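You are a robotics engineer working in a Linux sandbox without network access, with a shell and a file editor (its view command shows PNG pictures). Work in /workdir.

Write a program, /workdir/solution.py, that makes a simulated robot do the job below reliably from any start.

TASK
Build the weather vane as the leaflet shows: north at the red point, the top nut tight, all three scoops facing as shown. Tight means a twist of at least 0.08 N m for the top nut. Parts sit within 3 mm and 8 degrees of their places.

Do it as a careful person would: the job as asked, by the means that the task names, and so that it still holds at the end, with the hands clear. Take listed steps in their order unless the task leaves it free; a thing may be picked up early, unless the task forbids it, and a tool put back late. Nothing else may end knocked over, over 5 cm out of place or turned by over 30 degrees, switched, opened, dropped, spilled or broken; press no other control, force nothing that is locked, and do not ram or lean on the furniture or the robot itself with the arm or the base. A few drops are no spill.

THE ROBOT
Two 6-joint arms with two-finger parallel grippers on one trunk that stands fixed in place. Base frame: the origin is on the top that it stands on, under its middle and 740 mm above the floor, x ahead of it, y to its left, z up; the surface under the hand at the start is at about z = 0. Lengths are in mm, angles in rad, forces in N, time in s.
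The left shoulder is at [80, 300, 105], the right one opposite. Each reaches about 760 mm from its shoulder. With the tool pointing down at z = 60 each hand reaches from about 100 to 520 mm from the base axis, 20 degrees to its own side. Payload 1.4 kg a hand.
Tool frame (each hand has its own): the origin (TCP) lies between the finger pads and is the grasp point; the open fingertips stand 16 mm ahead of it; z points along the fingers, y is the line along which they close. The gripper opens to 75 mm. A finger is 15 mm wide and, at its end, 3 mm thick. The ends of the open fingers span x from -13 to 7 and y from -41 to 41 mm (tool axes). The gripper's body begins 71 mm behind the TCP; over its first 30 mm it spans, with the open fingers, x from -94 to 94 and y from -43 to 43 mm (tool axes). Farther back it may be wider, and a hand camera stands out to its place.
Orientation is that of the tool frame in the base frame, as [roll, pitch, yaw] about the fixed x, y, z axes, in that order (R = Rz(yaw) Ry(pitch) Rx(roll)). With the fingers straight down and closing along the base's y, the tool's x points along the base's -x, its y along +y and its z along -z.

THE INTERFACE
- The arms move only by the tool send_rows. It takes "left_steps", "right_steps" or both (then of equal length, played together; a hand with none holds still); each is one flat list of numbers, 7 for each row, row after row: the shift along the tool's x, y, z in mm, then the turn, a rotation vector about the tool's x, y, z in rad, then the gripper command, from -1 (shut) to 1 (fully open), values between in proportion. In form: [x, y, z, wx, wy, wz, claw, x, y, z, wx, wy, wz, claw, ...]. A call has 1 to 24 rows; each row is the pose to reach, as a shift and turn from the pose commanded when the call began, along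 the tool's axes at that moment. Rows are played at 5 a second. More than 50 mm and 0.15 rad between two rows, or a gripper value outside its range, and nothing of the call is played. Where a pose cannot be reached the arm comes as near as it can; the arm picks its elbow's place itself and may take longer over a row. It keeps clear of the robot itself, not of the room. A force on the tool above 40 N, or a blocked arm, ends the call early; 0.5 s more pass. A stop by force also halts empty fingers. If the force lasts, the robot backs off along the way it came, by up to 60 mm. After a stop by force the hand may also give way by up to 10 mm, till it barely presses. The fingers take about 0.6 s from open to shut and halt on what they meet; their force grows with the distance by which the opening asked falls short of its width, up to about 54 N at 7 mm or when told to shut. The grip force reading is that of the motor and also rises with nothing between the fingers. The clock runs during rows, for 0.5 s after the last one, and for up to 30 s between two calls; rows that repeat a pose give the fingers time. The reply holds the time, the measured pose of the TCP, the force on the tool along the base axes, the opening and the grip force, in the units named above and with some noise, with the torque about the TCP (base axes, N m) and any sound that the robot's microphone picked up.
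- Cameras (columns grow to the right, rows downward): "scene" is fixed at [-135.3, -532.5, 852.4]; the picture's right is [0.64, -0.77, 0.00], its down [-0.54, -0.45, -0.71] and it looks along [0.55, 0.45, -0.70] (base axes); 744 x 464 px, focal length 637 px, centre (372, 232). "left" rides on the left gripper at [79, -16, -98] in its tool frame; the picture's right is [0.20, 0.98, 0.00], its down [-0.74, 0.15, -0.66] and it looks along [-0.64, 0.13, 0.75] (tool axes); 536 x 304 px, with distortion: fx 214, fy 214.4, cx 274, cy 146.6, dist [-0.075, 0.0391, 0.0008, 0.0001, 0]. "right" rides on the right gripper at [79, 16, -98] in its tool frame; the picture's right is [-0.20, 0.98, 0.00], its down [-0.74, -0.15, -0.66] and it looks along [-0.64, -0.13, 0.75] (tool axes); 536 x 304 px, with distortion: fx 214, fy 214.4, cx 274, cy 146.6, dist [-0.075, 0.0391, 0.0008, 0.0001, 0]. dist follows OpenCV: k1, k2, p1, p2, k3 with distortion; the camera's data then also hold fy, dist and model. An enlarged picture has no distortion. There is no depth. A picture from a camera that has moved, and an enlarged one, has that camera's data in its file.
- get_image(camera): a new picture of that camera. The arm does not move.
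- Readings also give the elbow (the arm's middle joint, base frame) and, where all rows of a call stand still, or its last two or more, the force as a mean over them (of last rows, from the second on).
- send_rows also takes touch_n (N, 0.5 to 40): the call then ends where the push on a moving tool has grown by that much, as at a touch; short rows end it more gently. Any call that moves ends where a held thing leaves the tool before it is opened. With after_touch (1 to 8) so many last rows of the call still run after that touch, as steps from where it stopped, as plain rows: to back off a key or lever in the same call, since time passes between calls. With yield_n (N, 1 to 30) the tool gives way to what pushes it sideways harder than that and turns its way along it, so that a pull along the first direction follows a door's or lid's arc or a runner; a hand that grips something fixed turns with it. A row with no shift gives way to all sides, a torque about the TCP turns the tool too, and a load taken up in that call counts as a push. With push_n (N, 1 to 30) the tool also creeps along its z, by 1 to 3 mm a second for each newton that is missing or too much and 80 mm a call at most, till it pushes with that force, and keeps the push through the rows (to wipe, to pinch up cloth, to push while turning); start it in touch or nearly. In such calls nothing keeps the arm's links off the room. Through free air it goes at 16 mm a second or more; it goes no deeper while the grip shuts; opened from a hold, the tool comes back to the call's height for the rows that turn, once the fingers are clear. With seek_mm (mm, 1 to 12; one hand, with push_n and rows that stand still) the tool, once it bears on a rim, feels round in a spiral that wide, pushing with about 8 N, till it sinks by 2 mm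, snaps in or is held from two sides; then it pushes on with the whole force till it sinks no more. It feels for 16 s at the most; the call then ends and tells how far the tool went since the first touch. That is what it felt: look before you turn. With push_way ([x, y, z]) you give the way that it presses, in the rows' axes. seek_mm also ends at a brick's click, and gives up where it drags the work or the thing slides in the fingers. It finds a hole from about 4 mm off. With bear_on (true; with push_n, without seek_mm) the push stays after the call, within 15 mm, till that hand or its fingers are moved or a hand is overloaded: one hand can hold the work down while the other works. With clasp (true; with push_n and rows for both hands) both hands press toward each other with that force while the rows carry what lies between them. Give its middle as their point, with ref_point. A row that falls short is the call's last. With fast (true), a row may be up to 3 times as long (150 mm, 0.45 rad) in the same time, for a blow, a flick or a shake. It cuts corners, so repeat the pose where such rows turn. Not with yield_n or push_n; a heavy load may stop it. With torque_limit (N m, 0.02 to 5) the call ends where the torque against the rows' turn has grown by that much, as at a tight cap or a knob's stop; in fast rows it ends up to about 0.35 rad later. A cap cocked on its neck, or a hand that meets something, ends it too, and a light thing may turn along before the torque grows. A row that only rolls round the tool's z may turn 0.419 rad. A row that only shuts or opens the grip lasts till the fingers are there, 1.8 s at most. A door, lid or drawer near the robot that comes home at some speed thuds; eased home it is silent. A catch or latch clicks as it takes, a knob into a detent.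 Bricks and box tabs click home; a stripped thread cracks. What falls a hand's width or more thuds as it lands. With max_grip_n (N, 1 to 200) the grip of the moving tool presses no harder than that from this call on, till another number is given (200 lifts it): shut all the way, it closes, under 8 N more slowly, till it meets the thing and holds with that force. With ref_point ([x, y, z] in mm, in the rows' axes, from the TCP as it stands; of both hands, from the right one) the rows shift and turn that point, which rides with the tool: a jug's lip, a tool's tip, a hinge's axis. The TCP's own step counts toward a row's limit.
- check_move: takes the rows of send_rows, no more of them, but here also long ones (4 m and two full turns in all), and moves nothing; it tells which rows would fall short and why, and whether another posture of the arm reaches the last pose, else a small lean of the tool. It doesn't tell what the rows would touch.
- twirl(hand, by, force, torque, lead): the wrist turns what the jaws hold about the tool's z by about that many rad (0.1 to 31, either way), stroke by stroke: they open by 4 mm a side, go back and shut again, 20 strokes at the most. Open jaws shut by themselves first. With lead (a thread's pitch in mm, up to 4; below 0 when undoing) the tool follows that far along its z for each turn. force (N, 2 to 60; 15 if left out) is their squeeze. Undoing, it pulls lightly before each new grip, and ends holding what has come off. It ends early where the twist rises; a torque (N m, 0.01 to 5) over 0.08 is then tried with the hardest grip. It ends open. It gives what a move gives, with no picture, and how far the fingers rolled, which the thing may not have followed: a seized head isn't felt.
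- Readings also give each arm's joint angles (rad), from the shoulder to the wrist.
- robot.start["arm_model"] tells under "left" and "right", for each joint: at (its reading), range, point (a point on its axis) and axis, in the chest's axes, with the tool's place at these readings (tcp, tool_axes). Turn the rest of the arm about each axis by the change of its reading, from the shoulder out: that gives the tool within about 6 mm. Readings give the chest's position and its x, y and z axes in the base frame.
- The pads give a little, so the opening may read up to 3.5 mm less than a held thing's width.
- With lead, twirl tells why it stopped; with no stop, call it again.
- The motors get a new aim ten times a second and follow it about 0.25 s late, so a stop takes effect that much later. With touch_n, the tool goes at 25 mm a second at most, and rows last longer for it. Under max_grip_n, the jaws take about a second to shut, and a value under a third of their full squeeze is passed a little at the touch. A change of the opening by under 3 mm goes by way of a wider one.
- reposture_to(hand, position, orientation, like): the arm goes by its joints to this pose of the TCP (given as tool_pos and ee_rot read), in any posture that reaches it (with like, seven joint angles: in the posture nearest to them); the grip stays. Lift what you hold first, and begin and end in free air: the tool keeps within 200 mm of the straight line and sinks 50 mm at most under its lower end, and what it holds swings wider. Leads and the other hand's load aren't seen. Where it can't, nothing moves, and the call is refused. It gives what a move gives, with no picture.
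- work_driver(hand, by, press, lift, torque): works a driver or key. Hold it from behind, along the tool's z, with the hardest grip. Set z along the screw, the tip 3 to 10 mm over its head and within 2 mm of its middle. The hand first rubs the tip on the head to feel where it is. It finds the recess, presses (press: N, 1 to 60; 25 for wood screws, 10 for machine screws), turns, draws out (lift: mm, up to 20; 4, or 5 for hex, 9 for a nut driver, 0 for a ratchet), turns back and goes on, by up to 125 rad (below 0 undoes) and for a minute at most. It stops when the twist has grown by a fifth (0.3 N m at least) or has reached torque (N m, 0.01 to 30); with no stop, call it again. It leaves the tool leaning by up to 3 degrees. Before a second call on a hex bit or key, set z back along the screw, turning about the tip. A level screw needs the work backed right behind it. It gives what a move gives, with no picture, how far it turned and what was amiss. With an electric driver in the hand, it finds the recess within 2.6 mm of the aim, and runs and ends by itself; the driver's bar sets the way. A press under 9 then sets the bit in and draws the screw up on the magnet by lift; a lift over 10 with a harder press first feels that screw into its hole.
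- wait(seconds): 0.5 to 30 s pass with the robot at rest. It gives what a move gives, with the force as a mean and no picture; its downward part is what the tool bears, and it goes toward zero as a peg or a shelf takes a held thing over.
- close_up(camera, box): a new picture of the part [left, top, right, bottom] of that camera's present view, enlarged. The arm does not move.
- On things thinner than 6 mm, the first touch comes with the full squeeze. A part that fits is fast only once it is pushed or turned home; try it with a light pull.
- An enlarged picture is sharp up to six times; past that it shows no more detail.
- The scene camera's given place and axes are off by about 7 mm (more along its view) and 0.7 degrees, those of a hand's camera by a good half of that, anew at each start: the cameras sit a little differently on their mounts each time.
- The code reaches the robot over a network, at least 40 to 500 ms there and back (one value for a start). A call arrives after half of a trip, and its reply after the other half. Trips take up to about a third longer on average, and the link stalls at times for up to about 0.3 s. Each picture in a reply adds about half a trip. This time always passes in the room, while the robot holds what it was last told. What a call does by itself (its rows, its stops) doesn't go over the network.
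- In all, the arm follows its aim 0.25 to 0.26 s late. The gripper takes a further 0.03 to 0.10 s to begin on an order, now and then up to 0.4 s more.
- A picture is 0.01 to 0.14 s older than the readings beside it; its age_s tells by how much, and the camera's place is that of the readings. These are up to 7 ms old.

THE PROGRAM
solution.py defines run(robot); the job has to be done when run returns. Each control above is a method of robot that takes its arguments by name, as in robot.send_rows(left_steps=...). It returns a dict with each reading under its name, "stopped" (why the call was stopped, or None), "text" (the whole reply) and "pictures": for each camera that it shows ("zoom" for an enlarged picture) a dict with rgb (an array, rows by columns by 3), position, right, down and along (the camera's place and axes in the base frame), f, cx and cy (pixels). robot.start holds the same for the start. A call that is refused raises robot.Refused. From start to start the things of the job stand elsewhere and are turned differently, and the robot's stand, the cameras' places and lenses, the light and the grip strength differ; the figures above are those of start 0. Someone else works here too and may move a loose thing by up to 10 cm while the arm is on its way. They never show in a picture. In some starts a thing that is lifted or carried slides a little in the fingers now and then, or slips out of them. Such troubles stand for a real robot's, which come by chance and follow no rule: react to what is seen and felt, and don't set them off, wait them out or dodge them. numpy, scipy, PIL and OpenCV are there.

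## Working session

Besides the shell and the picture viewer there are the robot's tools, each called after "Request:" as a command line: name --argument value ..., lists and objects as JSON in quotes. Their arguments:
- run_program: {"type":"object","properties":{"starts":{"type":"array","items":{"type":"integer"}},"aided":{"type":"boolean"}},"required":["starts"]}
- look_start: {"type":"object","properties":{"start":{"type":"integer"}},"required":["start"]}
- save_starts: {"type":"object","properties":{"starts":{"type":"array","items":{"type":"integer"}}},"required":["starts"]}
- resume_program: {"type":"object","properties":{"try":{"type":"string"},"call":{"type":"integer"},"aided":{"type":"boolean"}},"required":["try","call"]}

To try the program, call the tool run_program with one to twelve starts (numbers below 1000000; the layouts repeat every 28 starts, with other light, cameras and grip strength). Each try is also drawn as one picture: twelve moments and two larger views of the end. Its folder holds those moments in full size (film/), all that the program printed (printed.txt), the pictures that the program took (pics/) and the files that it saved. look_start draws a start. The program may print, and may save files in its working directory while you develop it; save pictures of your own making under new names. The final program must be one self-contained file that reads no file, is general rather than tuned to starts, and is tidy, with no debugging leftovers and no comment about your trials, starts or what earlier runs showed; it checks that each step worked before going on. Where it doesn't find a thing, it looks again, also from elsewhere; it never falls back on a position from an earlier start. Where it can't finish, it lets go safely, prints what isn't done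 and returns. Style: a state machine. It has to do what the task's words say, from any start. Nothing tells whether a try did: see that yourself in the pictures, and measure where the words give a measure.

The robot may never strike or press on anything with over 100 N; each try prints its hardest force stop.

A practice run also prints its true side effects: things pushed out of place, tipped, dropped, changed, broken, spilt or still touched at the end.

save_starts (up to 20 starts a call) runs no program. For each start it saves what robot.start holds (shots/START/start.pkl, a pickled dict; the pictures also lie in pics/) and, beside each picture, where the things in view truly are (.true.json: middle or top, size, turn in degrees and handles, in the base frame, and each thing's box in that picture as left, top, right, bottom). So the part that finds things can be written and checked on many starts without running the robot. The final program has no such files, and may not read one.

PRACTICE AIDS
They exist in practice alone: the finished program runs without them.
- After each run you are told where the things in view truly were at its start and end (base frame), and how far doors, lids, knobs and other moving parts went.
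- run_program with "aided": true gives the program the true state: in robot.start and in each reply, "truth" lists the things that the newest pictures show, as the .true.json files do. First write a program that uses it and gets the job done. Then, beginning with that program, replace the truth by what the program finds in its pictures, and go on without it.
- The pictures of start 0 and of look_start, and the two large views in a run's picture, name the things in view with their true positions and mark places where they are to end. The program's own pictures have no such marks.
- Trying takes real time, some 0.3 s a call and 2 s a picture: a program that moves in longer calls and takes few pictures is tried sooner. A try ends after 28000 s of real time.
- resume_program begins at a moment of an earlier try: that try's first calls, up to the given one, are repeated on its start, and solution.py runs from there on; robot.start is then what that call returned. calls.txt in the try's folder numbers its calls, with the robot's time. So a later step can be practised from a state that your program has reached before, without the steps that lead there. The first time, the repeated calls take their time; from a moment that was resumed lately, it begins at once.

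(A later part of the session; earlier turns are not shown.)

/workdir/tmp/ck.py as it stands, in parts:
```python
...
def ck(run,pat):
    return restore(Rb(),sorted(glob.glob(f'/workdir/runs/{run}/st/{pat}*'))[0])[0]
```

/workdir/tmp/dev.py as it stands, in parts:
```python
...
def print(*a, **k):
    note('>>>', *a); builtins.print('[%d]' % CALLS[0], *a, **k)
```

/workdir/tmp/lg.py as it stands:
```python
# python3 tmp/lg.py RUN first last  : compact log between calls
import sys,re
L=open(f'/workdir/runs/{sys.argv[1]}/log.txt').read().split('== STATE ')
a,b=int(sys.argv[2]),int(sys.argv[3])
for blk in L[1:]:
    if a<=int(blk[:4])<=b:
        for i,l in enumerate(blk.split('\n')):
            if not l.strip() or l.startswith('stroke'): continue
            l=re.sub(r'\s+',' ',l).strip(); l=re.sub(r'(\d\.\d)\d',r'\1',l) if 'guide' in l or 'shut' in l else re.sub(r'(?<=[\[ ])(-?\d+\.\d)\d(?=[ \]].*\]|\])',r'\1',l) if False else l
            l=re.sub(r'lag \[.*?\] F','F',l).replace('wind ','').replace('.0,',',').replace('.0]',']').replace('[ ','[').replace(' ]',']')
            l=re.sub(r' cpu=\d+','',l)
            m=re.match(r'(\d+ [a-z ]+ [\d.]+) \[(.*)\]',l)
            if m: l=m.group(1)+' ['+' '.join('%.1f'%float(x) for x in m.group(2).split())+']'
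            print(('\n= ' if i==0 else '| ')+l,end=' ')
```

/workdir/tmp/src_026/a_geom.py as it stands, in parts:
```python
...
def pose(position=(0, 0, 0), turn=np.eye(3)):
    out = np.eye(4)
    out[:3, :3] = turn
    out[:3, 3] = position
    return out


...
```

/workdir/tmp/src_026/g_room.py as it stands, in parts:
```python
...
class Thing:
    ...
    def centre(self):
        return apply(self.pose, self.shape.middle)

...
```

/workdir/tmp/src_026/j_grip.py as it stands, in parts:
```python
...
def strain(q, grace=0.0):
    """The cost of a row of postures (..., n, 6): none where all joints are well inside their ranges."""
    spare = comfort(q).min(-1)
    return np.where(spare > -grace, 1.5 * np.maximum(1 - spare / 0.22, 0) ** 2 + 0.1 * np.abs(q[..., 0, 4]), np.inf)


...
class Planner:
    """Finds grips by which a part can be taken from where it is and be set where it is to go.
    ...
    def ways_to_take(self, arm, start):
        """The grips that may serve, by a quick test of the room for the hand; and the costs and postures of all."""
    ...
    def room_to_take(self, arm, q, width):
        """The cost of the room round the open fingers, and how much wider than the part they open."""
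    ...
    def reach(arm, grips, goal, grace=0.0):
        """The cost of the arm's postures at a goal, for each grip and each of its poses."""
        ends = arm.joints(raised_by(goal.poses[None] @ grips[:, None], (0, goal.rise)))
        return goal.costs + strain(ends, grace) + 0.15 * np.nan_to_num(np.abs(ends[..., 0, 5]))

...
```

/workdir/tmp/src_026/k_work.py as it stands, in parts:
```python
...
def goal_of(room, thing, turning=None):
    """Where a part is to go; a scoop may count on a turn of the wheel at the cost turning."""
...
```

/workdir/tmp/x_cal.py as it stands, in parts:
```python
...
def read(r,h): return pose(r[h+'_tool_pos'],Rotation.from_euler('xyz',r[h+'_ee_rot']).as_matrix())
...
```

Request:
run_program --starts '[155,156,159,160,161,162,163,164,166,167,140,141]' --aided true

```text
start 155: the program ran to its end; ended at 1272 s after 558 calls; force stops 0; side effects: none; picture: runs/026_start155/film.png
truly, at the start (base frame, mm): north sign middle [465.0, 300.0, 38.0], turned -90.0 degrees; east sign middle [465.0, 440.0, 38.0], turned -90.0 degrees; south sign middle [465.0, 230.0, 38.0], turned -90.0 degrees; west sign middle [465.0, 370.0, 38.0], turned -90.0 degrees; mast sleeve middle [519.0, 376.0, 44.0], turned -126.0 degrees; wind arrow middle [483.0, 99.0, 34.0], turned -57.0 degrees; three-armed wheel middle [263.0, -245.0, 21.0], turned 132.0 degrees; wind scoop middle [546.0, -144.0, 29.0], turned -57.0 degrees; wind scoop middle [486.0, -191.0, 25.0], turned 121.0 degrees; wind scoop middle [474.0, -384.0, 19.0], turned 119.0 degrees; top nut middle [225.0, -119.0, 22.0], turned 29.0 degrees; tennis ball middle [342.0, 564.0, 33.0], turned 90.0 degrees; grey play board middle [360.0, 50.0, 16.0], turned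 -90.0 degrees; compass base middle [320.0, 50.0, 90.0], turned -90.0 degrees
truly, at the end (base frame, mm): north sign middle [382.0, 51.0, 51.0], turned 89.0 degrees; east sign middle [319.0, -11.0, 51.0], turned 178.0 degrees; south sign middle [258.0, 52.0, 51.0], turned -91.0 degrees; west sign middle [320.0, 113.0, 51.0], turned 179.0 degrees; mast sleeve middle [319.0, 51.0, 60.0], turned 168.0 degrees; wind arrow middle [319.0, 50.0, 115.0], turned -73.0 degrees; three-armed wheel middle [331.0, 62.0, 148.0], turned 43.0 degrees; wind scoop middle [332.0, -13.0, 171.0], turned -77.0 degrees; wind scoop middle [257.0, 73.0, 171.0], turned 164.0 degrees; wind scoop middle [370.0, 94.0, 171.0], turned 43.0 degrees; top nut middle [320.0, 51.0, 170.0], turned 48.0 degrees; weather vane leaflet middle [664.0, 222.0, 133.0], turned -91.0 degrees
[558] The weather vane is built.

start 156: the program ran to its end; ended at 1213 s after 554 calls; force stops 0; side effects: none; picture: runs/026_start156/film.png
truly, at the start (base frame, mm): north sign middle [415.0, 250.0, 38.0], turned -90.0 degrees; east sign middle [415.0, 390.0, 38.0], turned -90.0 degrees; south sign middle [415.0, 180.0, 38.0], turned -90.0 degrees; west sign middle [415.0, 320.0, 38.0], turned -90.0 degrees; mast sleeve middle [246.0, 329.0, 44.0], turned 165.0 degrees; wind arrow middle [317.0, 302.0, 34.0], turned -84.0 degrees; three-armed wheel middle [276.0, -361.0, 21.0], turned 46.0 degrees; wind scoop middle [447.0, -165.0, 19.0], turned 146.0 degrees; wind scoop middle [445.0, -291.0, 20.0], turned -147.0 degrees; wind scoop middle [591.0, -482.0, 10.0], turned 29.0 degrees; top nut middle [382.0, -30.0, 22.0], turned 131.0 degrees; weather vane leaflet middle [605.0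, 228.0, 133.0], turned -90.0 degrees; tennis ball middle [287.0, 523.0, 33.0], turned 101.0 degrees; grey play board middle [310.0, 0.0, 16.0], turned -90.0 degrees; compass base middle [270.0, 0.0, 90.0], turned -90.0 degrees
truly, at the end (base frame, mm): north sign middle [332.0, 0.0, 51.0], turned -89.0 degrees; east sign middle [270.0, -62.0, 51.0], turned -179.0 degrees; south sign middle [208.0, 0.0, 51.0], turned -90.0 degrees; west sign middle [269.0, 62.0, 51.0], turned -180.0 degrees; mast sleeve middle [270.0, -1.0, 60.0], turned 144.0 degrees; wind arrow middle [270.0, -2.0, 115.0], turned -90.0 degrees; three-armed wheel middle [256.0, 6.0, 148.0], turned 154.0 degrees; wind scoop middle [212.0, 31.0, 171.0], turned 156.0 degrees; wind scoop middle [272.0, -67.0, 171.0], turned -86.0 degrees; wind scoop middle [326.0, 33.0, 171.0], turned 34.0 degrees; tennis ball middle [287.0, 523.0, 33.0], turned 101.0 degrees; weather vane leaflet middle [605.0, 228.0, 133.0], turned -90.0 degrees
[554] The weather vane is built.

start 159: the program ran to its end; ended at 1207 s after 588 calls; force stops 0; side effects: none; picture: runs/026_start159/film.png
truly, at the start (base frame, mm): north sign middle [465.0, 300.0, 38.0], turned -90.0 degrees; east sign middle [465.0, 440.0, 38.0], turned -90.0 degrees; south sign middle [465.0, 230.0, 38.0], turned -90.0 degrees; west sign middle [465.0, 370.0, 38.0], turned -90.0 degrees; mast sleeve middle [175.0, 160.0, 33.0], turned -95.0 degrees; wind arrow middle [232.0, 252.0, 34.0], turned -21.0 degrees; three-armed wheel middle [283.0, -303.0, 21.0], turned -57.0 degrees; wind scoop middle [375.0, -117.0, 19.0], turned 23.0 degrees; wind scoop middle [511.0, -234.0, 19.0], turned -131.0 degrees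; wind scoop middle [451.0, -381.0, 19.0], turned 104.0 degrees; top nut middle [240.0, -133.0, 22.0], turned -48.0 degrees; weather vane leaflet middle [666.0, 243.0, 133.0], turned -90.0 degrees; grey play board middle [360.0, 50.0, 16.0], turned -90.0 degrees; compass base middle [320.0, 50.0, 90.0], turned -90.0 degrees; tennis ball middle [368.0, 566.0, 33.0], turned 97.0 degrees
truly, at the end (base frame, mm): north sign middle [382.0, 50.0, 51.0], turned 90.0 degrees; east sign middle [319.0, -12.0, 51.0], turned 180.0 degrees; south sign middle [258.0, 50.0, 51.0], turned -90.0 degrees; west sign middle [320.0, 112.0, 51.0], turned -180.0 degrees; mast sleeve middle [320.0, 50.0, 60.0], turned -117.0 degrees; wind arrow middle [319.0, 49.0, 115.0], turned -144.0 degrees; three-armed wheel middle [307.0, 41.0, 148.0], turned -146.0 degrees; wind scoop middle [319.0, 115.0, 171.0], turned 94.0 degrees; wind scoop middle [263.0, 15.0, 171.0], turned -144.0 degrees; wind scoop middle [377.0, 18.0, 171.0], turned -26.0 degrees; top nut middle [320.0, 50.0, 170.0], turned -23.0 degrees; weather vane leaflet middle [666.0, 243.0, 133.0], turned -90.0 degrees
[95] Setback: the south does not go in.
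[110] Setback: the south does not go in.
[588] The weather vane is built.

start 160: the program ran to its end; ended at 1363 s after 656 calls; force stops 0; side effects: none; picture: runs/026_start160/film.png
truly, at the start (base frame, mm): north sign middle [465.0, 300.0, 38.0], turned -90.0 degrees; east sign middle [465.0, 440.0, 38.0], turned -90.0 degrees; south sign middle [465.0, 230.0, 38.0], turned -90.0 degrees; west sign middle [465.0, 370.0, 38.0], turned -90.0 degrees; mast sleeve middle [460.0, -42.0, 44.0], turned -126.0 degrees; wind arrow middle [273.0, 359.0, 34.0], turned -105.0 degrees; three-armed wheel middle [317.0, -344.0, 21.0], turned 179.0 degrees; wind scoop middle [413.0, -88.0, 19.0], turned 48.0 degrees; wind scoop middle [348.0, -157.0, 19.0], turned 49.0 degrees; wind scoop middle [514.0, -240.0, 19.0], turned -46.0 degrees; top nut middle [169.0, -103.0, 11.0], turned -60.0 degrees; weather vane leaflet middle [658.0, 269.0, 133.0], turned -92.0 degrees; grey play board middle [360.0, 50.0, 16.0], turned -90.0 degrees; compass base middle [320.0, 50.0, 90.0], turned -90.0 degrees; tennis ball middle [348.0, 554.0, 33.0], turned 97.0 degrees
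truly, at the end (base frame, mm): north sign middle [382.0, 50.0, 51.0], turned 90.0 degrees; east sign middle [320.0, -12.0, 51.0], turned 179.0 degrees; south sign middle [258.0, 50.0, 51.0], turned -90.0 degrees; west sign middle [320.0, 112.0, 51.0], turned 180.0 degrees; mast sleeve middle [320.0, 50.0, 60.0], turned -104.0 degrees; wind arrow middle [319.0, 49.0, 115.0], turned -175.0 degrees; three-armed wheel middle [320.0, 65.0, 148.0], turned 90.0 degrees; wind scoop middle [261.0, 20.0, 171.0], turned -150.0 degrees; wind scoop middle [376.0, 15.0, 171.0], turned -29.0 degrees; wind scoop middle [323.0, 116.0, 171.0], turned 90.0 degrees; top nut middle [320.0, 50.0, 170.0], turned -80.0 degrees; tennis ball middle [348.0, 554.0, 33.0], turned 97.0 degrees; weather vane leaflet middle [658.0, 269.0, 133.0], turned -92.0 degrees
[278] Setback: the wheel does not go in.
[311] Setback: the nut is not where it was.
[460] Setback: the right arm was held up (stopped in row 7 (right hand): the held thing left the tool; the commanded pose is now the measured one).
[551] Setback: the scoop does not go in.
[562] Setback: the scoop had to be laid down again.
[656] The weather vane is built.

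start 161: the program ran to its end; ended at 1182 s after 600 calls; force stops 0; side effects: none; picture: runs/026_start161/film.png
truly, at the start (base frame, mm): north sign middle [415.0, 250.0, 38.0], turned -90.0 degrees; east sign middle [415.0, 390.0, 38.0], turned -90.0 degrees; south sign middle [415.0, 180.0, 38.0], turned -90.0 degrees; west sign middle [415.0, 320.0, 38.0], turned -90.0 degrees; mast sleeve middle [303.0, 404.0, 44.0], turned -114.0 degrees; wind arrow middle [237.0, 268.0, 34.0], turned -144.0 degrees; three-armed wheel middle [253.0, -299.0, 21.0], turned 25.0 degrees; wind scoop middle [407.0, -33.0, 19.0], turned -46.0 degrees; wind scoop middle [386.0, -241.0, 19.0], turned -7.0 degrees; wind scoop middle [481.0, -266.0, 17.0], turned -96.0 degrees; top nut middle [225.0, -115.0, 22.0], turned -177.0 degrees; weather vane leaflet middle [601.0, 197.0, 133.0], turned -91.0 degrees; tennis ball middle [301.0, 525.0, 33.0], turned 101.0 degrees; grey play board middle [310.0, 0.0, 16.0], turned -90.0 degrees; compass base middle [270.0, 0.0, 90.0], turned -90.0 degrees
truly, at the end (base frame, mm): north sign middle [332.0, -2.0, 51.0], turned -90.0 degrees; south sign middle [208.0, 0.0, 51.0], turned -90.0 degrees; west sign middle [270.0, 61.0, 51.0], turned 180.0 degrees; mast sleeve middle [270.0, -1.0, 60.0], turned -169.0 degrees; wind arrow middle [269.0, -1.0, 115.0], turned -169.0 degrees; three-armed wheel middle [259.0, -11.0, 148.0], turned -137.0 degrees; wind scoop middle [220.0, -44.0, 171.0], turned -137.0 degrees; wind scoop middle [332.0, -23.0, 171.0], turned -17.0 degrees; wind scoop middle [258.0, 64.0, 171.0], turned 104.0 degrees; top nut middle [270.0, -1.0, 170.0], turned 164.0 degrees; tennis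 ball middle [301.0, 525.0, 33.0], turned 101.0 degrees; weather vane leaflet middle [601.0, 197.0, 133.0], turned -91.0 degrees
[109] Setback: the north does not go in.
[447] Setback: the fingers have missed the scoop.
[477] Setback: the scoop does not go in.
[600] The weather vane is built.

start 162: the program ran to its end; ended at 1184 s after 590 calls; force stops 0; side effects: none; picture: runs/026_start162/film.png
truly, at the start (base frame, mm): north sign middle [465.0, 300.0, 38.0], turned -90.0 degrees; east sign middle [465.0, 440.0, 38.0], turned -90.0 degrees; south sign middle [465.0, 230.0, 38.0], turned -90.0 degrees; west sign middle [465.0, 370.0, 38.0], turned -90.0 degrees; mast sleeve middle [412.0, 192.0, 44.0], turned -178.0 degrees; wind arrow middle [252.0, 304.0, 34.0], turned 136.0 degrees; three-armed wheel middle [266.0, -298.0, 21.0], turned 139.0 degrees; wind scoop middle [490.0, -175.0, 24.0], turned 37.0 degrees; wind scoop middle [545.0, -284.0, 11.0], turned 59.0 degrees; wind scoop middle [453.0, -359.0, 19.0], turned 20.0 degrees; top nut middle [400.0, -127.0, 22.0], turned -59.0 degrees; weather vane leaflet middle [665.0, 226.0, 133.0], turned -89.0 degrees; grey play board middle [360.0, 50.0, 16.0], turned -90.0 degrees; compass base middle [320.0, 50.0, 90.0], turned -90.0 degrees; tennis ball middle [350.0, 563.0, 33.0], turned 83.0 degrees
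truly, at the end (base frame, mm): north sign middle [382.0, 50.0, 51.0], turned 91.0 degrees; east sign middle [320.0, -12.0, 51.0], turned -180.0 degrees; south sign middle [258.0, 50.0, 51.0], turned -89.0 degrees; west sign middle [320.0, 112.0, 51.0], turned 180.0 degrees; mast sleeve middle [320.0, 50.0, 60.0], turned 144.0 degrees; wind arrow middle [319.0, 51.0, 115.0], turned 142.0 degrees; three-armed wheel middle [332.0, 59.0, 148.0], turned 39.0 degrees; wind scoop middle [374.0, 88.0, 171.0], turned 39.0 degrees; wind scoop middle [260.0, 77.0, 171.0], turned 160.0 degrees; wind scoop middle [328.0, -16.0, 171.0], turned -81.0 degrees; top nut middle [320.0, 50.0, 170.0], turned -41.0 degrees; tennis ball middle [350.0, 563.0, 33.0], turned 83.0 degrees; weather vane leaflet middle [665.0, 226.0, 133.0], turned -89.0 degrees
[111] Setback: the north does not go in.
[557] Setback: the scoop does not go in.
[590] The weather vane is built.

start 163: the program ran to its end; ended at 628 s after 261 calls; force stops 0; side effects: none; picture: runs/026_start163/film.png
truly, at the start (base frame, mm): north sign middle [465.0, 200.0, 38.0], turned -90.0 degrees; east sign middle [465.0, 340.0, 38.0], turned -90.0 degrees; south sign middle [465.0, 130.0, 38.0], turned -90.0 degrees; west sign middle [465.0, 270.0, 38.0], turned -90.0 degrees; mast sleeve middle [238.0, 252.0, 44.0], turned -46.0 degrees; wind arrow middle [489.0, 10.0, 34.0], turned 119.0 degrees; three-armed wheel middle [380.0, -313.0, 21.0], turned -80.0 degrees; wind scoop middle [509.0, -211.0, 19.0], turned -64.0 degrees; wind scoop middle [498.0, -299.0, 19.0], turned 167.0 degrees; wind scoop middle [536.0, -456.0, 17.0], turned -78.0 degrees; top nut middle [455.0, -105.0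, 22.0], turned -99.0 degrees; tennis ball middle [343.0, 478.0, 33.0], turned 89.0 degrees; grey play board middle [360.0, -50.0, 16.0], turned -90.0 degrees; compass base middle [320.0, -50.0, 90.0], turned -90.0 degrees; weather vane leaflet middle [663.0, 140.0, 133.0], turned -89.0 degrees
truly, at the end (base frame, mm): north sign middle [382.0, -50.0, 51.0], turned -89.0 degrees; east sign middle [465.0, 340.0, 38.0], turned -90.0 degrees; south sign middle [258.0, -50.0, 51.0], turned -90.0 degrees; west sign middle [320.0, 12.0, 51.0], turned -179.0 degrees; mast sleeve middle [238.0, 252.0, 44.0], turned -47.0 degrees; wind arrow middle [489.0, 10.0, 34.0], turned 119.0 degrees; three-armed wheel middle [380.0, -313.0, 21.0], turned -80.0 degrees; wind scoop middle [509.0, -211.0, 19.0], turned -64.0 degrees; wind scoop middle [498.0, -299.0, 19.0], turned 167.0 degrees; wind scoop middle [536.0, -456.0, 17.0], turned -78.0 degrees; top nut middle [455.0, -105.0, 22.0], turned -100.0 degrees; tennis ball middle [343.0, 478.0, 33.0], turned 89.0 degrees
[160] Setback: the west does not go in.
[175] Setback: the west does not go in.
[198] Setback: no grip is found for the east.
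[204] Setback: no grip is found for the east.
[209] Setback: no grip is found for the east.
[214] Setback: no grip is found for the east.
[219] Setback: no grip is found for the east.
[224] Setback: no grip is found for the east.
[229] Setback: no grip is found for the east.
[234] Setback: no grip is found for the east.
[239] Setback: no grip is found for the east.
[244] Setback: no grip is found for the east.
[249] Setback: no grip is found for the east.
[254] Setback: no grip is found for the east.
[259] Setback: no grip is found for the east.
[261] Not done: east, sleeve, arrow, wheel, nut, scoop, scoop, scoop, tightening the nut.

start 164: the program ran to its end; ended at 1493 s after 738 calls; force stops 0; side effects: none; picture: runs/026_start164/film.png
truly, at the start (base frame, mm): north sign middle [465.0, 250.0, 38.0], turned -90.0 degrees; east sign middle [465.0, 390.0, 38.0], turned -90.0 degrees; south sign middle [465.0, 180.0, 38.0], turned -90.0 degrees; west sign middle [465.0, 320.0, 38.0], turned -90.0 degrees; mast sleeve middle [198.0, -34.0, 44.0], turned -11.0 degrees; wind arrow middle [397.0, 299.0, 34.0], turned 74.0 degrees; three-armed wheel middle [501.0, -467.0, 18.0], turned -134.0 degrees; wind scoop middle [442.0, -81.0, 19.0], turned 42.0 degrees; wind scoop middle [491.0, -282.0, 24.0], turned 61.0 degrees; wind scoop middle [501.0, -339.0, 19.0], turned -170.0 degrees; top nut middle [321.0, -251.0, 22.0], turned -32.0 degrees; tennis ball middle [336.0, 527.0, 33.0], turned 95.0 degrees; weather vane leaflet middle [660.0, 200.0, 133.0], turned -90.0 degrees; grey play board middle [360.0, 0.0, 16.0], turned -90.0 degrees; compass base middle [320.0, 0.0, 90.0], turned -90.0 degrees; suitcase lid middle [450.0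, -350.0, -201.0], turned to 104.0 degrees (shut 0.0, open 104.0)
truly, at the end (base frame, mm): north sign middle [382.0, -1.0, 51.0], turned -90.0 degrees; east sign middle [319.0, -63.0, 51.0], turned -180.0 degrees; south sign middle [258.0, 0.0, 51.0], turned -91.0 degrees; west sign middle [320.0, 62.0, 51.0], turned 179.0 degrees; mast sleeve middle [319.0, 0.0, 60.0], turned 5.0 degrees; wind arrow middle [320.0, -1.0, 115.0], turned -40.0 degrees; three-armed wheel middle [307.0, 7.0, 148.0], turned 149.0 degrees; wind scoop middle [379.0, 28.0, 171.0], turned 30.0 degrees; wind scoop middle [265.0, 36.0, 171.0], turned 149.0 degrees; wind scoop middle [316.0, -67.0, 171.0], turned -91.0 degrees; top nut middle [320.0, -1.0, 170.0], turned 7.0 degrees; tennis ball middle [336.0, 527.0, 33.0], turned 95.0 degrees
truly, parts that move: suitcase lid turns from 0 (shut) to 104 (open) degrees: 104 at the start, 104 to 104 on the way, 104 at the end
[507] Setback: the scoop had to be laid down again.
[540] Setback: the scoop does not go in.
[560] Setback: the scoop does not go in.
[572] Setback: row 1 steps farther than a row can; nothing moved.
[592] Setback: the scoop does not go in.
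[611] Setback: the scoop does not go in.
[631] Setback: the scoop does not go in.
[642] Setback: the scoop had to be laid down again.
[737] The weather vane is built.

start 166: the program ran to its end; ended at 1080 s after 546 calls; force stops 0; side effects: none; picture: runs/026_start166/film.png
truly, at the start (base frame, mm): north sign middle [465.0, 250.0, 38.0], turned -90.0 degrees; east sign middle [465.0, 390.0, 38.0], turned -90.0 degrees; south sign middle [465.0, 180.0, 38.0], turned -90.0 degrees; west sign middle [465.0, 320.0, 38.0], turned -90.0 degrees; mast sleeve middle [257.0, 233.0, 44.0], turned 28.0 degrees; wind arrow middle [415.0, 372.0, 34.0], turned -100.0 degrees; three-armed wheel middle [335.0, -305.0, 21.0], turned -90.0 degrees; wind scoop middle [518.0, -226.0, 19.0], turned 101.0 degrees; wind scoop middle [462.0, -280.0, 44.0], turned -90.0 degrees; wind scoop middle [437.0, -411.0, 19.0], turned 6.0 degrees; top nut middle [322.0, -204.0, 22.0], turned -77.0 degrees; tennis ball middle [348.0, 525.0, 33.0], turned 90.0 degrees; weather vane leaflet middle [663.0, 170.0, 133.0], turned -90.0 degrees; grey play board middle [360.0, 0.0, 16.0], turned -90.0 degrees; compass base middle [320.0, 0.0, 90.0], turned -90.0 degrees
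truly, at the end (base frame, mm): north sign middle [382.0, -1.0, 51.0], turned -89.0 degrees; east sign middle [320.0, -62.0, 51.0], turned -180.0 degrees; south sign middle [258.0, 0.0, 51.0], turned -90.0 degrees; west sign middle [320.0, 62.0, 51.0], turned -180.0 degrees; mast sleeve middle [320.0, 0.0, 60.0], turned -3.0 degrees; wind arrow middle [319.0, 0.0, 115.0], turned 150.0 degrees; three-armed wheel middle [321.0, -15.0, 148.0], turned -83.0 degrees; wind scoop middle [260.0, 29.0, 171.0], turned 157.0 degrees; wind scoop middle [324.0, -65.0, 171.0], turned -83.0 degrees; wind scoop middle [374.0, 37.0, 171.0], turned 37.0 degrees; top nut middle [320.0, 0.0, 170.0], turned -68.0 degrees; tennis ball middle [348.0, 525.0, 33.0], turned 90.0 degrees
[115] Setback: the north does not go in.
[546] The weather vane is built.

start 167: the program ran to its end; ended at 1201 s after 616 calls; force stops 0; side effects: none; picture: runs/026_start167/film.png
truly, at the start (base frame, mm): north sign middle [465.0, 300.0, 38.0], turned -90.0 degrees; east sign middle [465.0, 440.0, 38.0], turned -90.0 degrees; south sign middle [465.0, 230.0, 38.0], turned -90.0 degrees; west sign middle [465.0, 370.0, 38.0], turned -90.0 degrees; wind arrow middle [300.0, 357.0, 34.0], turned 105.0 degrees; three-armed wheel middle [212.0, -244.0, 21.0], turned 165.0 degrees; wind scoop middle [557.0, -127.0, 8.0], turned -139.0 degrees; wind scoop middle [497.0, -222.0, 19.0], turned 36.0 degrees; wind scoop middle [559.0, -285.0, 29.0], turned -174.0 degrees; top nut middle [239.0, -73.0, 22.0], turned -47.0 degrees; weather vane leaflet middle [653.0, 258.0, 133.0], turned -88.0 degrees; grey play board middle [360.0, 50.0, 16.0], turned -90.0 degrees; compass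 base middle [320.0, 50.0, 90.0], turned -90.0 degrees; tennis ball middle [369.0, 560.0, 33.0], turned 84.0 degrees
truly, at the end (base frame, mm): north sign middle [382.0, 50.0, 51.0], turned 90.0 degrees; east sign middle [320.0, -12.0, 51.0], turned 180.0 degrees; south sign middle [258.0, 50.0, 51.0], turned -89.0 degrees; west sign middle [320.0, 112.0, 51.0], turned 179.0 degrees; mast sleeve middle [320.0, 49.0, 60.0], turned 170.0 degrees; wind arrow middle [321.0, 49.0, 115.0], turned -32.0 degrees; three-armed wheel middle [307.0, 41.0, 148.0], turned -146.0 degrees; wind scoop middle [263.0, 16.0, 171.0], turned -146.0 degrees; wind scoop middle [377.0, 19.0, 171.0], turned -26.0 degrees; top nut middle [320.0, 50.0, 170.0], turned -35.0 degrees; tennis ball middle [369.0, 560.0, 33.0], turned 84.0 degrees; weather vane leaflet middle [653.0, 258.0, 133.0], turned -88.0 degrees; compass base middle [320.0, 50.0, 90.0], turned -90.0 degrees
[91] Setback: the south does not go in.
[137] Setback: the north does not go in.
[153] Setback: the north does not go in.
[479] Setback: the fingers have missed the scoop.
[616] The weather vane is built.

start 140: the program ran to its end; ended at 1270 s after 617 calls; force stops 0; side effects: none; picture: runs/026_start140/film.png
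truly, at the start (base frame, mm): north sign middle [465.0, 250.0, 38.0], turned -90.0 degrees; south sign middle [465.0, 180.0, 38.0], turned -90.0 degrees; west sign middle [465.0, 320.0, 38.0], turned -90.0 degrees; mast sleeve middle [369.0, 196.0, 44.0], turned -12.0 degrees; wind arrow middle [186.0, 103.0, 34.0], turned 103.0 degrees; three-armed wheel middle [553.0, -355.0, 18.0], turned 7.0 degrees; wind scoop middle [317.0, -227.0, 19.0], turned 78.0 degrees; wind scoop middle [361.0, -262.0, 19.0], turned 117.0 degrees; wind scoop middle [402.0, -390.0, 19.0], turned 91.0 degrees; tennis ball middle [357.0, 515.0, 33.0], turned 96.0 degrees; weather vane leaflet middle [661.0, 218.0, 133.0], turned -88.0 degrees; grey play board middle [360.0, 0.0, 16.0], turned -90.0 degrees; compass base middle [320.0, 0.0, 90.0], turned -90.0 degrees
truly, at the end (base frame, mm): north sign middle [380.0, -1.0, 51.0], turned -91.0 degrees; east sign middle [315.0, -60.0, 51.0], turned 178.0 degrees; south sign middle [256.0, 4.0, 51.0], turned -92.0 degrees; west sign middle [320.0, 63.0, 51.0], turned 178.0 degrees; mast sleeve middle [318.0, 1.0, 60.0], turned -24.0 degrees; wind arrow middle [318.0, 2.0, 115.0], turned 72.0 degrees; three-armed wheel middle [320.0, -14.0, 148.0], turned -81.0 degrees; wind scoop middle [326.0, -65.0, 171.0], turned -80.0 degrees; wind scoop middle [257.0, 27.0, 171.0], turned 160.0 degrees; wind scoop middle [371.0, 40.0, 171.0], turned 39.0 degrees; top nut middle [318.0, 1.0, 170.0], turned -25.0 degrees; tennis ball middle [357.0, 515.0, 33.0], turned 96.0 degrees; weather vane leaflet middle [661.0, 218.0, 133.0], turned -88.0 degrees
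[81] Setback: the south does not go in.
[95] Setback: the south does not go in.
[113] Setback: the south does not go in.
[126] Setback: the south does not go in.
[140] Setback: the south does not go in.
[617] The weather vane is built.

start 141: the program ran to its end; ended at 1263 s after 623 calls; force stops 0; side effects: none; picture: runs/026_start141/film.png
truly, at the start (base frame, mm): north sign middle [465.0, 200.0, 38.0], turned -90.0 degrees; east sign middle [465.0, 340.0, 38.0], turned -90.0 degrees; south sign middle [465.0, 130.0, 38.0], turned -90.0 degrees; west sign middle [465.0, 270.0, 38.0], turned -90.0 degrees; mast sleeve middle [384.0, -163.0, 44.0], turned 46.0 degrees; wind arrow middle [521.0, 237.0, 34.0], turned -104.0 degrees; three-armed wheel middle [299.0, -310.0, 21.0], turned -91.0 degrees; wind scoop middle [564.0, -245.0, 29.0], turned 151.0 degrees; wind scoop middle [493.0, -339.0, 24.0], turned 140.0 degrees; wind scoop middle [538.0, -469.0, 29.0], turned -118.0 degrees; top nut middle [433.0, -135.0, 22.0], turned 153.0 degrees; tennis ball middle [365.0, 475.0, 33.0], turned 88.0 degrees; grey play board middle [360.0, -50.0, 16.0], turned -90.0 degrees; compass base middle [320.0, -50.0, 90.0], turned -90.0 degrees; weather vane leaflet middle [660.0, 150.0, 133.0], turned -90.0 degrees
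truly, at the end (base frame, mm): north sign middle [380.0, -51.0, 51.0], turned -92.0 degrees; east sign middle [316.0, -111.0, 51.0], turned 178.0 degrees; south sign middle [256.0, -46.0, 51.0], turned -92.0 degrees; west sign middle [320.0, 13.0, 51.0], turned -2.0 degrees; mast sleeve middle [319.0, -49.0, 60.0], turned 74.0 degrees; wind arrow middle [318.0, -49.0, 115.0], turned 158.0 degrees; tennis ball middle [365.0, 475.0, 33.0], turned 88.0 degrees
[85] Setback: the south does not go in.
[97] Setback: the south does not go in.
[286] Setback: the wheel is not where it was.
[506] Setback: the scoop does not go in.
[623] The weather vane is built.
```

```bash
cd /workdir && python3 tmp/lg.py 026_start163 190 206 | cut -c1-1200; grep -n "east" runs/026_start163/log.txt | head -12 | cut -c1-200; cat src/j_grip.py
```

```text
= 0194_check_west t=399 | truth 195 west sign [320, 12, 51] -179.0 0 | 091 anchor 0.65 [0.0 1.2 0.3 -0.1 0.1 0.1] | 092 check west 0.67 [-0.1 -0.8 -0.4 0.3 0.2 0.6] 
= 0195_choose_west t=399 
= 0195_locate_east t=399 | 093 lead east 0.73 [3.7 3.5 -24.8 -0.7 0.5 179.6] 
= 0198_prepare_east t=404 | >>> Setback: no grip is found for the east. 
= 0198_recover_east t=404 
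= 0198_choose_east t=404 
= 0198_locate_east t=404 | 094 survey | 095 lead east 0.75 [-6.8 -1.5 -14.8 -1.5 0.8 179.5] | 096 lead east 0.62 [-1.5 -0.8 -23.1 -1.1 0.8 -1.3] 
= 0204_prepare_east t=422 | >>> Setback: no grip is found for the east. 
= 0204_recover_east t=422 
= 0204_choose_east t=422 
= 0204_locate_east t=422 | 097 survey | 098 lead east 0.76 [-9.5 -0.8 -14.9 -1.0 -1.3 -0.9] | 099 lead east 0.65 [-2.4 0.0 -22.7 -1.6 1.6 -1.8] 
3:     truth 2 east sign [465.0, 340.0, 38.0] -90.0 0
42:014 lead east 0.77 [-11.69 -12.41 -13.68  -1.68   1.4   -2.15]
206:== STATE 0195_locate_east t=399 cpu=72
207:093 lead east 0.73 [  3.73   3.46 -24.82  -0.67   0.53 179.64]
208:== STATE 0198_prepare_east t=404 cpu=72
210:>>> Setback: no grip is found for the east.
211:== STATE 0198_recover_east t=404 cpu=78
212:== STATE 0198_choose_east t=404 cpu=78
213:== STATE 0198_locate_east t=404 cpu=78
215:095 lead east 0.75 [ -6.75  -1.5  -14.78  -1.48   0.8  179.46]
216:096 lead east 0.62 [ -1.53  -0.75 -23.12  -1.08   0.81  -1.26]
217:== STATE 0204_prepare_east t=422 cpu=80


# ---------------------------------------------------------------- choosing a grip

BACK_OFF = 48.0


@functools.cache
def grip_table(kind):
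    """Tool poses in a part's frame that grip it, with the part's width between the pads and a cost."""
    rows = []

    def add(turn, point, width, cost, depths):
        for depth, extra in depths:
            rows.append((pose(point, turn) @ pose((np.interp(depth, (6, 14), (3, 0)), 0, -depth)), width, cost + extra))

    def lean_turn(heading, lean):
        return leaning((0, 0, 0), heading * DEG, lean * DEG)[:3, :3]

    if kind in SIGNS:
        for heading, lean, (height, cost) in itertools.product((90, 270), range(-90, 91, 10), ((33, 0), (39, 0.7))):
            add(lean_turn(heading, lean), (0, 0, height), 5, cost + abs(lean - 10) / 90, ((6, 0), (11, 0.3)))
        for heading, lean, (height, cost) in itertools.product((0, 180), range(-120, 121, 10), ((31, 1.2), (22, 1.4))):
            add(lean_turn(heading, lean), (0, 0, height), 34, cost + abs(lean) / 200, ((7, 0), (11, 0.2), (13, 0.5)))
            if 70 <= abs(lean) <= 110:
                add(lean_turn(heading, lean), (0, 0, height), 34, cost + abs(abs(lean) - 90) / 40, ((15.5, 1), (17, 1.3)))
    elif kind == 'scoop':
        for twist, lean, flip in itertools.product(range(-75, 76, 15), range(-180, 180, 15), (0, 180)):
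            turn = rot(X * twist * DEG) @ lean_turn(180, lean) @ rot(Z * flip * DEG)
            cost = abs(twist) / 70 + 0.3 * bool(flip) + abs(lean - 55) / 200
            add(turn, (-1.5, 0, 0), 40, cost, ((6, 0), (10, 0.4), (12.5, 1.2)))
        for heading, lean, height in itertools.product(range(0, 360, 90), range(-180, 180, 15), (-27, -31)):
            add(lean_turn(heading, lean), (STEM_BACK, 0, height), 6.4, 1.5, ((10, 0), (13.5, 0.3)))
    else:
        width, heights, ideal = {'sleeve': (18, ((55, 0), (44, 0.4)), 45),
                                 'arrow': (19, ((33, 0), (27, 0.3)), 35),
                                 'wheel': (24, ((13, 0), (15.5, 0.3), (18, 0.7)), 30),
                                 'nut': (26, ((11, 0), (15, 0.1)), 35)}[kind]
        for heading, lean, (height, cost) in itertools.product(range(0, 360, 15), range(-60, 121, 10), heights):
            add(lean_turn(heading, lean), (0, 0, height), width, cost + abs(lean - ideal) / 80, ((6, 0), (10.5, 0.3)))
        # A part that has fallen over is taken from its underside: the wheel by a spoke, the others by their feet.
        for heading, lean in itertools.product(range(0, 360, 30), range(60, 241, 20)):
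            if kind != 'wheel':
                add(lean_turn(heading, lean), (0, 0, 9), width, 1.8, ((7, 0), (12, 0.3)))
            elif heading % 60 == 0:
                add(lean_turn(heading, lean), spun(np.array([42.0, 0, 4]), (heading + 180 * (heading % 120 > 0)) * DEG), 8, 2.5, ((8, 0),))
    poses, widths, costs = (np.array(column) for column in zip(*rows))
    good = np.ones(len(poses), bool)
    for width in np.unique(widths):
        for spare, back in ((3, 0), (14, 0), (14, 12), (14, 25)):
            balls, some = hand_balls(0, width + spare), good & (widths == width)
            centres = carried(balls, poses[some] @ pose(-back * Z))
            good[some] = (SHAPES[kind].gap(centres, balls[:, 3] + 1) - balls[:, 3]).min(1) > 0.8
    return poses[good], widths[good], costs[good]


def raised_by(T, heights):
    """Poses (..., 4, 4) moved up by each of the heights, which make a new last axis."""
    return T[..., None, :, :] + np.array([pose(Z * height) - np.eye(4) for height in heights])


def backed_by(T, distances):
    return T[..., None, :, :] @ np.array([pose(-Z * distance) for distance in distances])


def strain(q, grace=0.0):
    """The cost of a row of postures (..., n, 6): none where all joints are well inside their ranges."""
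    spare = comfort(q).min(-1)
    return np.where(spare > -grace, 1.5 * np.maximum(1 - spare / 0.22, 0) ** 2 + 0.1 * np.abs(q[..., 0, 4]), np.inf)


def squeeze(gap, least):
    """The cost of passing an obstacle at this distance."""
    return float(1.5 * max(1 - (gap - least) / 8, 0) ** 2) if gap > least else np.inf


class Goal:
    """Poses that will do for a part, their costs, and how far above them its way down begins.

    turns tell for each pose how far the wheel has to be turned first.
    """

    def __init__(self, poses, rise, costs=0.0, turns=0.0):
        self.poses, self.rise = np.array(poses), rise
        self.costs, self.turns = np.zeros(len(self.poses)) + costs, np.zeros(len(self.poses)) + turns


class Plan:
    """Which arm takes a part by which grip, how much wider it opens, and to which pose of a goal it goes."""

    def __init__(self, arm, start, grip, width, spare, goal, choice, cost):
        self.arm, self.start, self.grip, self.width, self.spare, self.cost = arm, start, grip, width, spare, cost
        self.seat, self.rise, self.turn = goal.poses[choice], goal.rise, goal.turns[choice]


class Planner:
    """Finds grips by which a part can be taken from where it is and be set where it is to go.

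    A daring one lets the hand brush what is near, and come within the sweep of the arrow.
    """

    def __init__(self, room, thing, daring=False):
        self.room, self.thing, self.least = room, thing, -1.5 if daring else 1.0
        self.grips, self.widths, self.costs = grip_table(thing.kind)
        self.obstacles = [t for t in room.obstacles(but=[thing]) if not (daring and t.kind == 'sweep')]

    @staticmethod
    def taking(arm, tools):
        return arm.joints(np.concatenate([backed_by(tools, (0, 12, 28, BACK_OFF)), raised_by(tools, (20,))], -3))

    def ways_to_take(self, arm, start):
        """The grips that may serve, by a quick test of the room for the hand; and the costs and postures of all."""
        postures = self.taking(arm, start @ self.grips)
        costs = self.costs + strain(postures) + self.thing.shunning(arm, start @ self.grips)
        for width in np.unique(self.widths):
            balls, some = hand_balls(arm.side, width + 8), np.nonzero((self.widths == width) & np.isfinite(costs))[0]
            balls = np.vstack([balls[:-45:3], balls[-45:]])
            if len(some):
                gaps = self.room.gaps(carried(balls, start @ self.grips[some]), balls[:, 3], self.obstacles, 2)
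                costs[some[gaps <= self.least]] = np.inf
        return np.nonzero(np.isfinite(costs))[0], costs, postures

    def room_to_take(self, arm, q, width):
        """The cost of the room round the open fingers, and how much wider than the part they open."""
        best = np.inf, 0
        for spare, extra in ((24, 0), (14, 0.3), (8, 0.9)):
            gap = self.room.clearance(arm, q, hand_balls(arm.side, width + spare), self.obstacles, 10)
            best = min(best, (extra + squeeze(gap.min(), self.least), spare))
            if best[0] <= extra + 0.3:
                break
        return best

    def room_to_set(self, arm, grip, width, goal, choice, grace=0.0):
        """The cost of the room round the hand on its way down to a pose of the goal and back."""
        tool, heights = goal.poses[choice] @ grip, np.linspace(0, goal.rise, int(goal.rise / 30) + 2)
        q = arm.joints(np.concatenate([backed_by(tool, (0, 15, 35)), raised_by(tool, heights[1:])]))
        if comfort(q).min() <= -grace:
            return np.inf
        move, rotor = self.room.about_mast(goal.turns[choice]), self.room.rotor()
        obstacles = [thing.moved(move) if thing in rotor else thing for thing in self.obstacles]
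        gap = self.room.clearance(arm, q, hand_balls(arm.side, width + 9), obstacles, 10).min()
        return squeeze(gap, self.least - 30 * grace)

    @staticmethod
    def reach(arm, grips, goal, grace=0.0):
        """The cost of the arm's postures at a goal, for each grip and each of its poses."""
        ends = arm.joints(raised_by(goal.poses[None] @ grips[:, None], (0, goal.rise)))
        return goal.costs + strain(ends, grace) + 0.15 * np.nan_to_num(np.abs(ends[..., 0, 5]))

    def plan(self, start, goal, effort=500):
        """The cheapest plan from a start pose to a goal, or None."""
        pairs, postures = [], {}
        for arm in self.room.arms:
            some, costs, postures[arm.side] = self.ways_to_take(arm, start)
            total = costs[some, None] + self.reach(arm, self.grips[some], goal)
            pairs += [(total[i, k], arm.side, some[i], k) for i, k in zip(*np.nonzero(np.isfinite(total)))]
        best, taken, checks = None, {}, 0
        for cost, side, i, k in sorted(pairs):
            if checks > effort or (best and best.cost <= cost + 0.1):
                break
            arm = self.room.arms[side < 0]
            if (side, i) not in taken:
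                taken[side, i], checks = self.room_to_take(arm, postures[side][i], self.widths[i]), checks + 1
            cost += taken[side, i][0]
            if cost < (best.cost - 0.1 if best else np.inf):
                cost, checks = cost + self.room_to_set(arm, self.grips[i], self.widths[i], goal, k), checks + 1
                if cost < (best.cost if best else np.inf):
                    best = Plan(arm, start, self.grips[i], self.widths[i], taken[side, i][1], goal, k, cost)
        return best

    def plan_held(self, arm, goal, grace=0.04):
        """The cheapest plan for the part as it now lies in the hand, or None."""
        grip, width, best = inv(arm.grip), arm.reading('grip_width') + 1.5, None
        costs = self.reach(arm, grip[None], goal, grace)[0]
        for k in np.argsort(costs)[:60]:
            if costs[k] >= (best.cost - 0.1 if best else np.inf):
                break
            cost = costs[k] + self.room_to_set(arm, grip, width, goal, k, grace)
            if cost < (best.cost if best else np.inf):
                best = Plan(arm, self.thing.pose, grip, width, 9, goal, k, cost)
        return best


class Handover:
    """Plans by which a part passes from the hand of the giver to the other one, and on to its goal."""

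    SPARE = 16

    def __init__(self, planner, giver, goal):
        self.planner, self.room, self.goal = planner, planner.room, goal
        self.giver, self.taker = giver, planner.room.other(giver)
        self.totals = planner.costs[:, None] + planner.reach(self.taker, planner.grips, goal)

    def apart(self, grip, width, some):
        """How far the taker, coming in for some of its grips, keeps from the giver, which then lets go and draws back."""
        held, left = (hand_balls(self.giver.side, width + spare) for spare in (0, 9))
        giving = Cloud(np.vstack([placed(held, grip)] + [placed(left, T) for T in backed_by(grip, (0, 15, 35))]))
        gaps, widths = np.full(len(some), 10.0), self.planner.widths[some]
        for width, (spare, back) in itertools.product(np.unique(widths), ((0, 0), (self.SPARE, 0), (self.SPARE, 25))):
            balls, alike = hand_balls(self.taker.side, width + spare), (widths == width) & (gaps > 0)
            centres = carried(balls, self.planner.grips[some[alike]] @ pose(-back * Z))
            gaps[alike] = np.minimum(gaps[alike], (giving.gap(centres, balls[:, 3] + 10) - balls[:, 3]).min(1))
        return gaps

    def meeting(self, grips, widths, count=5000):
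        """A pose of the part, low over a free spot, at which both hands can hold it by their grips; or None."""
        room, arms = self.room, (self.giver, self.taker)
        poses = np.tile(np.eye(4), (count, 1, 1))
        poses[:, :3, :3] = Rotation.from_quat(room.random.normal(size=(count, 4))).as_matrix()
        poses[:, :3, 3] = room.random.uniform((190, -260, 90), (430, 260, 330), (count, 3))
        q = [arm.joints(backed_by(poses @ grip, (0, BACK_OFF))) for arm, grip in zip(arms, grips)]
        over_vane = np.linalg.norm(poses[:, :2, 3] - room.base.pose[:2, 3], axis=1) < 130
        costs = strain(q[0]) + strain(q[1]) + poses[:, 2, 3] / 300 + over_vane
        loads = [hand_balls(arm.side, width + self.SPARE) for arm, width in zip(arms, widths)]
        obstacles = self.planner.obstacles + [Thing('sweep', ROTOR_SWEEP, room.base.pose)]

        def roomy(i, own, other):
            links = room.bulk(arms[other].body(q[other][i], np.zeros((0, 4))))
            return room.clearance(arms[own], q[own][i], loads[own], obstacles + [links]).min() > 18

        return next((poses[i] for i in np.argsort(costs)[:80] if np.isfinite(costs[i]) and roomy(i, 0, 1) and roomy(i, 1, 0)), None)

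    def plan(self, grip, width):
        """The taker's plan, which starts at the meeting of the hands, if the giver has this grip; or None."""
        planner, costs = self.planner, self.totals.min(1)
        some = np.argsort(costs)[:min(np.isfinite(costs).sum(), 300)]
        extras = {i: squeeze(gap, 0.5) for i, gap in zip(some, self.apart(grip, width, some)) if gap > 0.5}
        meetings = 0
        for i in sorted(extras, key=lambda i: costs[i] + extras[i])[:40]:
            settings = [(self.totals[i, k] + planner.room_to_set(self.taker, planner.grips[i], planner.widths[i], self.goal, k), k)
                        for k in np.argsort(self.totals[i])[:4] if np.isfinite(self.totals[i, k])]
            cost, k = min(settings)
            if np.isfinite(cost) and meetings < 5:
                meetings, meeting = meetings + 1, self.meeting((grip, planner.grips[i]), (width, planner.widths[i]))
                if meeting is not None:
                    return Plan(self.taker, meeting, planner.grips[i], planner.widths[i], self.SPARE, self.goal, k, cost + extras[i])
        return None


def plan_handover(planner, start, goal):
    """A plan that picks a part up so that the other hand can take it over, or None."""
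    plans = []
    for arm in planner.room.arms:
        some, costs, postures = planner.ways_to_take(arm, start)
        ways = [(i, *planner.room_to_take(arm, postures[i], planner.widths[i])) for i in sorted(some, key=costs.item)[:80]]
        ways = sorted((costs[i] + cost, i, spare) for i, cost, spare in ways if np.isfinite(cost))
        handover = Handover(planner, arm, goal) if ways else None
        for cost, i, spare in ways[:4] + ways[4:40:4]:
            onward = handover.plan(planner.grips[i], planner.widths[i])
            if onward:
                ending = Goal([onward.seat], onward.rise, turns=onward.turn)
                plans.append(Plan(arm, start, planner.grips[i], planner.widths[i], spare, ending, 0, cost + onward.cost))
                break
    return min(plans, key=lambda plan: plan.cost, default=None)
```

```bash
cd /workdir && cat tmp/ck.py | head -30; cat > tmp/t1.py <<'EOF'
exec(open('/workdir/tmp/ck.py').read().split("if __name__")[0])
EOF
ls runs/026_start163/st | grep east | head -4
```

```text
exec(open('/workdir/tmp/lib.py').read()); 
exec(open('/workdir/tmp/dev.py').read().split('import builtins\ndef print')[0])
def note(*a): print(*a)
def show(*a): pass
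class Rb:
    class Refused(Exception): pass
def ck(run,pat):
    return restore(Rb(),sorted(glob.glob(f'/workdir/runs/{run}/st/{pat}*'))[0])[0]
0195_locate_east.pkl
0198_choose_east.pkl
0198_locate_east.pkl
0198_prepare_east.pkl
```

```bash
cd /workdir && cat > tmp/t1.py <<'EOF'
exec(open('/workdir/tmp/ck.py').read())
b=ck('026_start163','0198_prepare'); room=b.room; th=b.thing
print('base',room.base.pose[:3,3]); 
for t in room.things: print(t.kind, None if t.pose is None else (t.centre.round(1), np.round(t.pose[2,2],2)), t.fitted)
print(th.pose)
for daring in (False,True):
    p=Planner(room,th,daring); g=goal_of(room,th)
    for arm in room.arms:
        some,costs,post=p.ways_to_take(arm,th.pose)
        r=p.reach(arm,p.grips,g)
        print(daring,arm.name,'take',len(some),'reach',np.isfinite(r).any(1).sum(),'both',np.isfinite(r[some]).any(1).sum(), 'room',sum(np.isfinite(p.room_to_take(arm,post[i],p.widths[i])[0]) for i in some), 'strainok', np.isfinite(strain(post)).sum())
print(room.leaflet.shape.half, room.leaflet.centre)
EOF
python3 tmp/t1.py
```

```text
base [328.15 -55.43  11.  ]
south (array([266.2, -54.6,  51. ]), np.float64(1.0)) True
north (array([390.1, -56.2,  51. ]), np.float64(1.0)) True
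west (array([328.9,   6.6,  51. ]), np.float64(1.0)) True
east (array([478.1, 332.7,  35.5]), np.float64(1.0)) False
sleeve (array([248.8, 244.8,  43.5]), np.float64(1.0)) False
arrow (array([497.4,   0.2,  31.1]), np.float64(1.0)) False
wheel (array([ 394.2, -294.3,   21. ]), np.float64(1.0)) False
nut (array([ 461.9, -112.2,   21.9]), np.float64(1.0)) False
scoop (array([ 501.7, -307.9,   20.8]), np.float64(0.26)) False
scoop (array([ 516.1, -218.5,   19. ]), np.float64(0.25)) False
scoop (array([ 538.7, -462.8,   14.4]), np.float64(0.58)) False
[[ -1.    -0.01  -0.01 478.3 ]
 [  0.01  -1.     0.01 332.6 ]
 [ -0.01   0.01   1.    12.48]
 [  0.     0.     0.     1.  ]]
False left take 23 reach 176 both 16 room 20 strainok 58
False right take 0 reach 316 both 0 room 0 strainok 0
True left take 33 reach 176 both 25 room 33 strainok 58
True right take 0 reach 316 both 0 room 0 strainok 0
[112.  277.5 140.5] [668.6  137.82 140.5 ]
```

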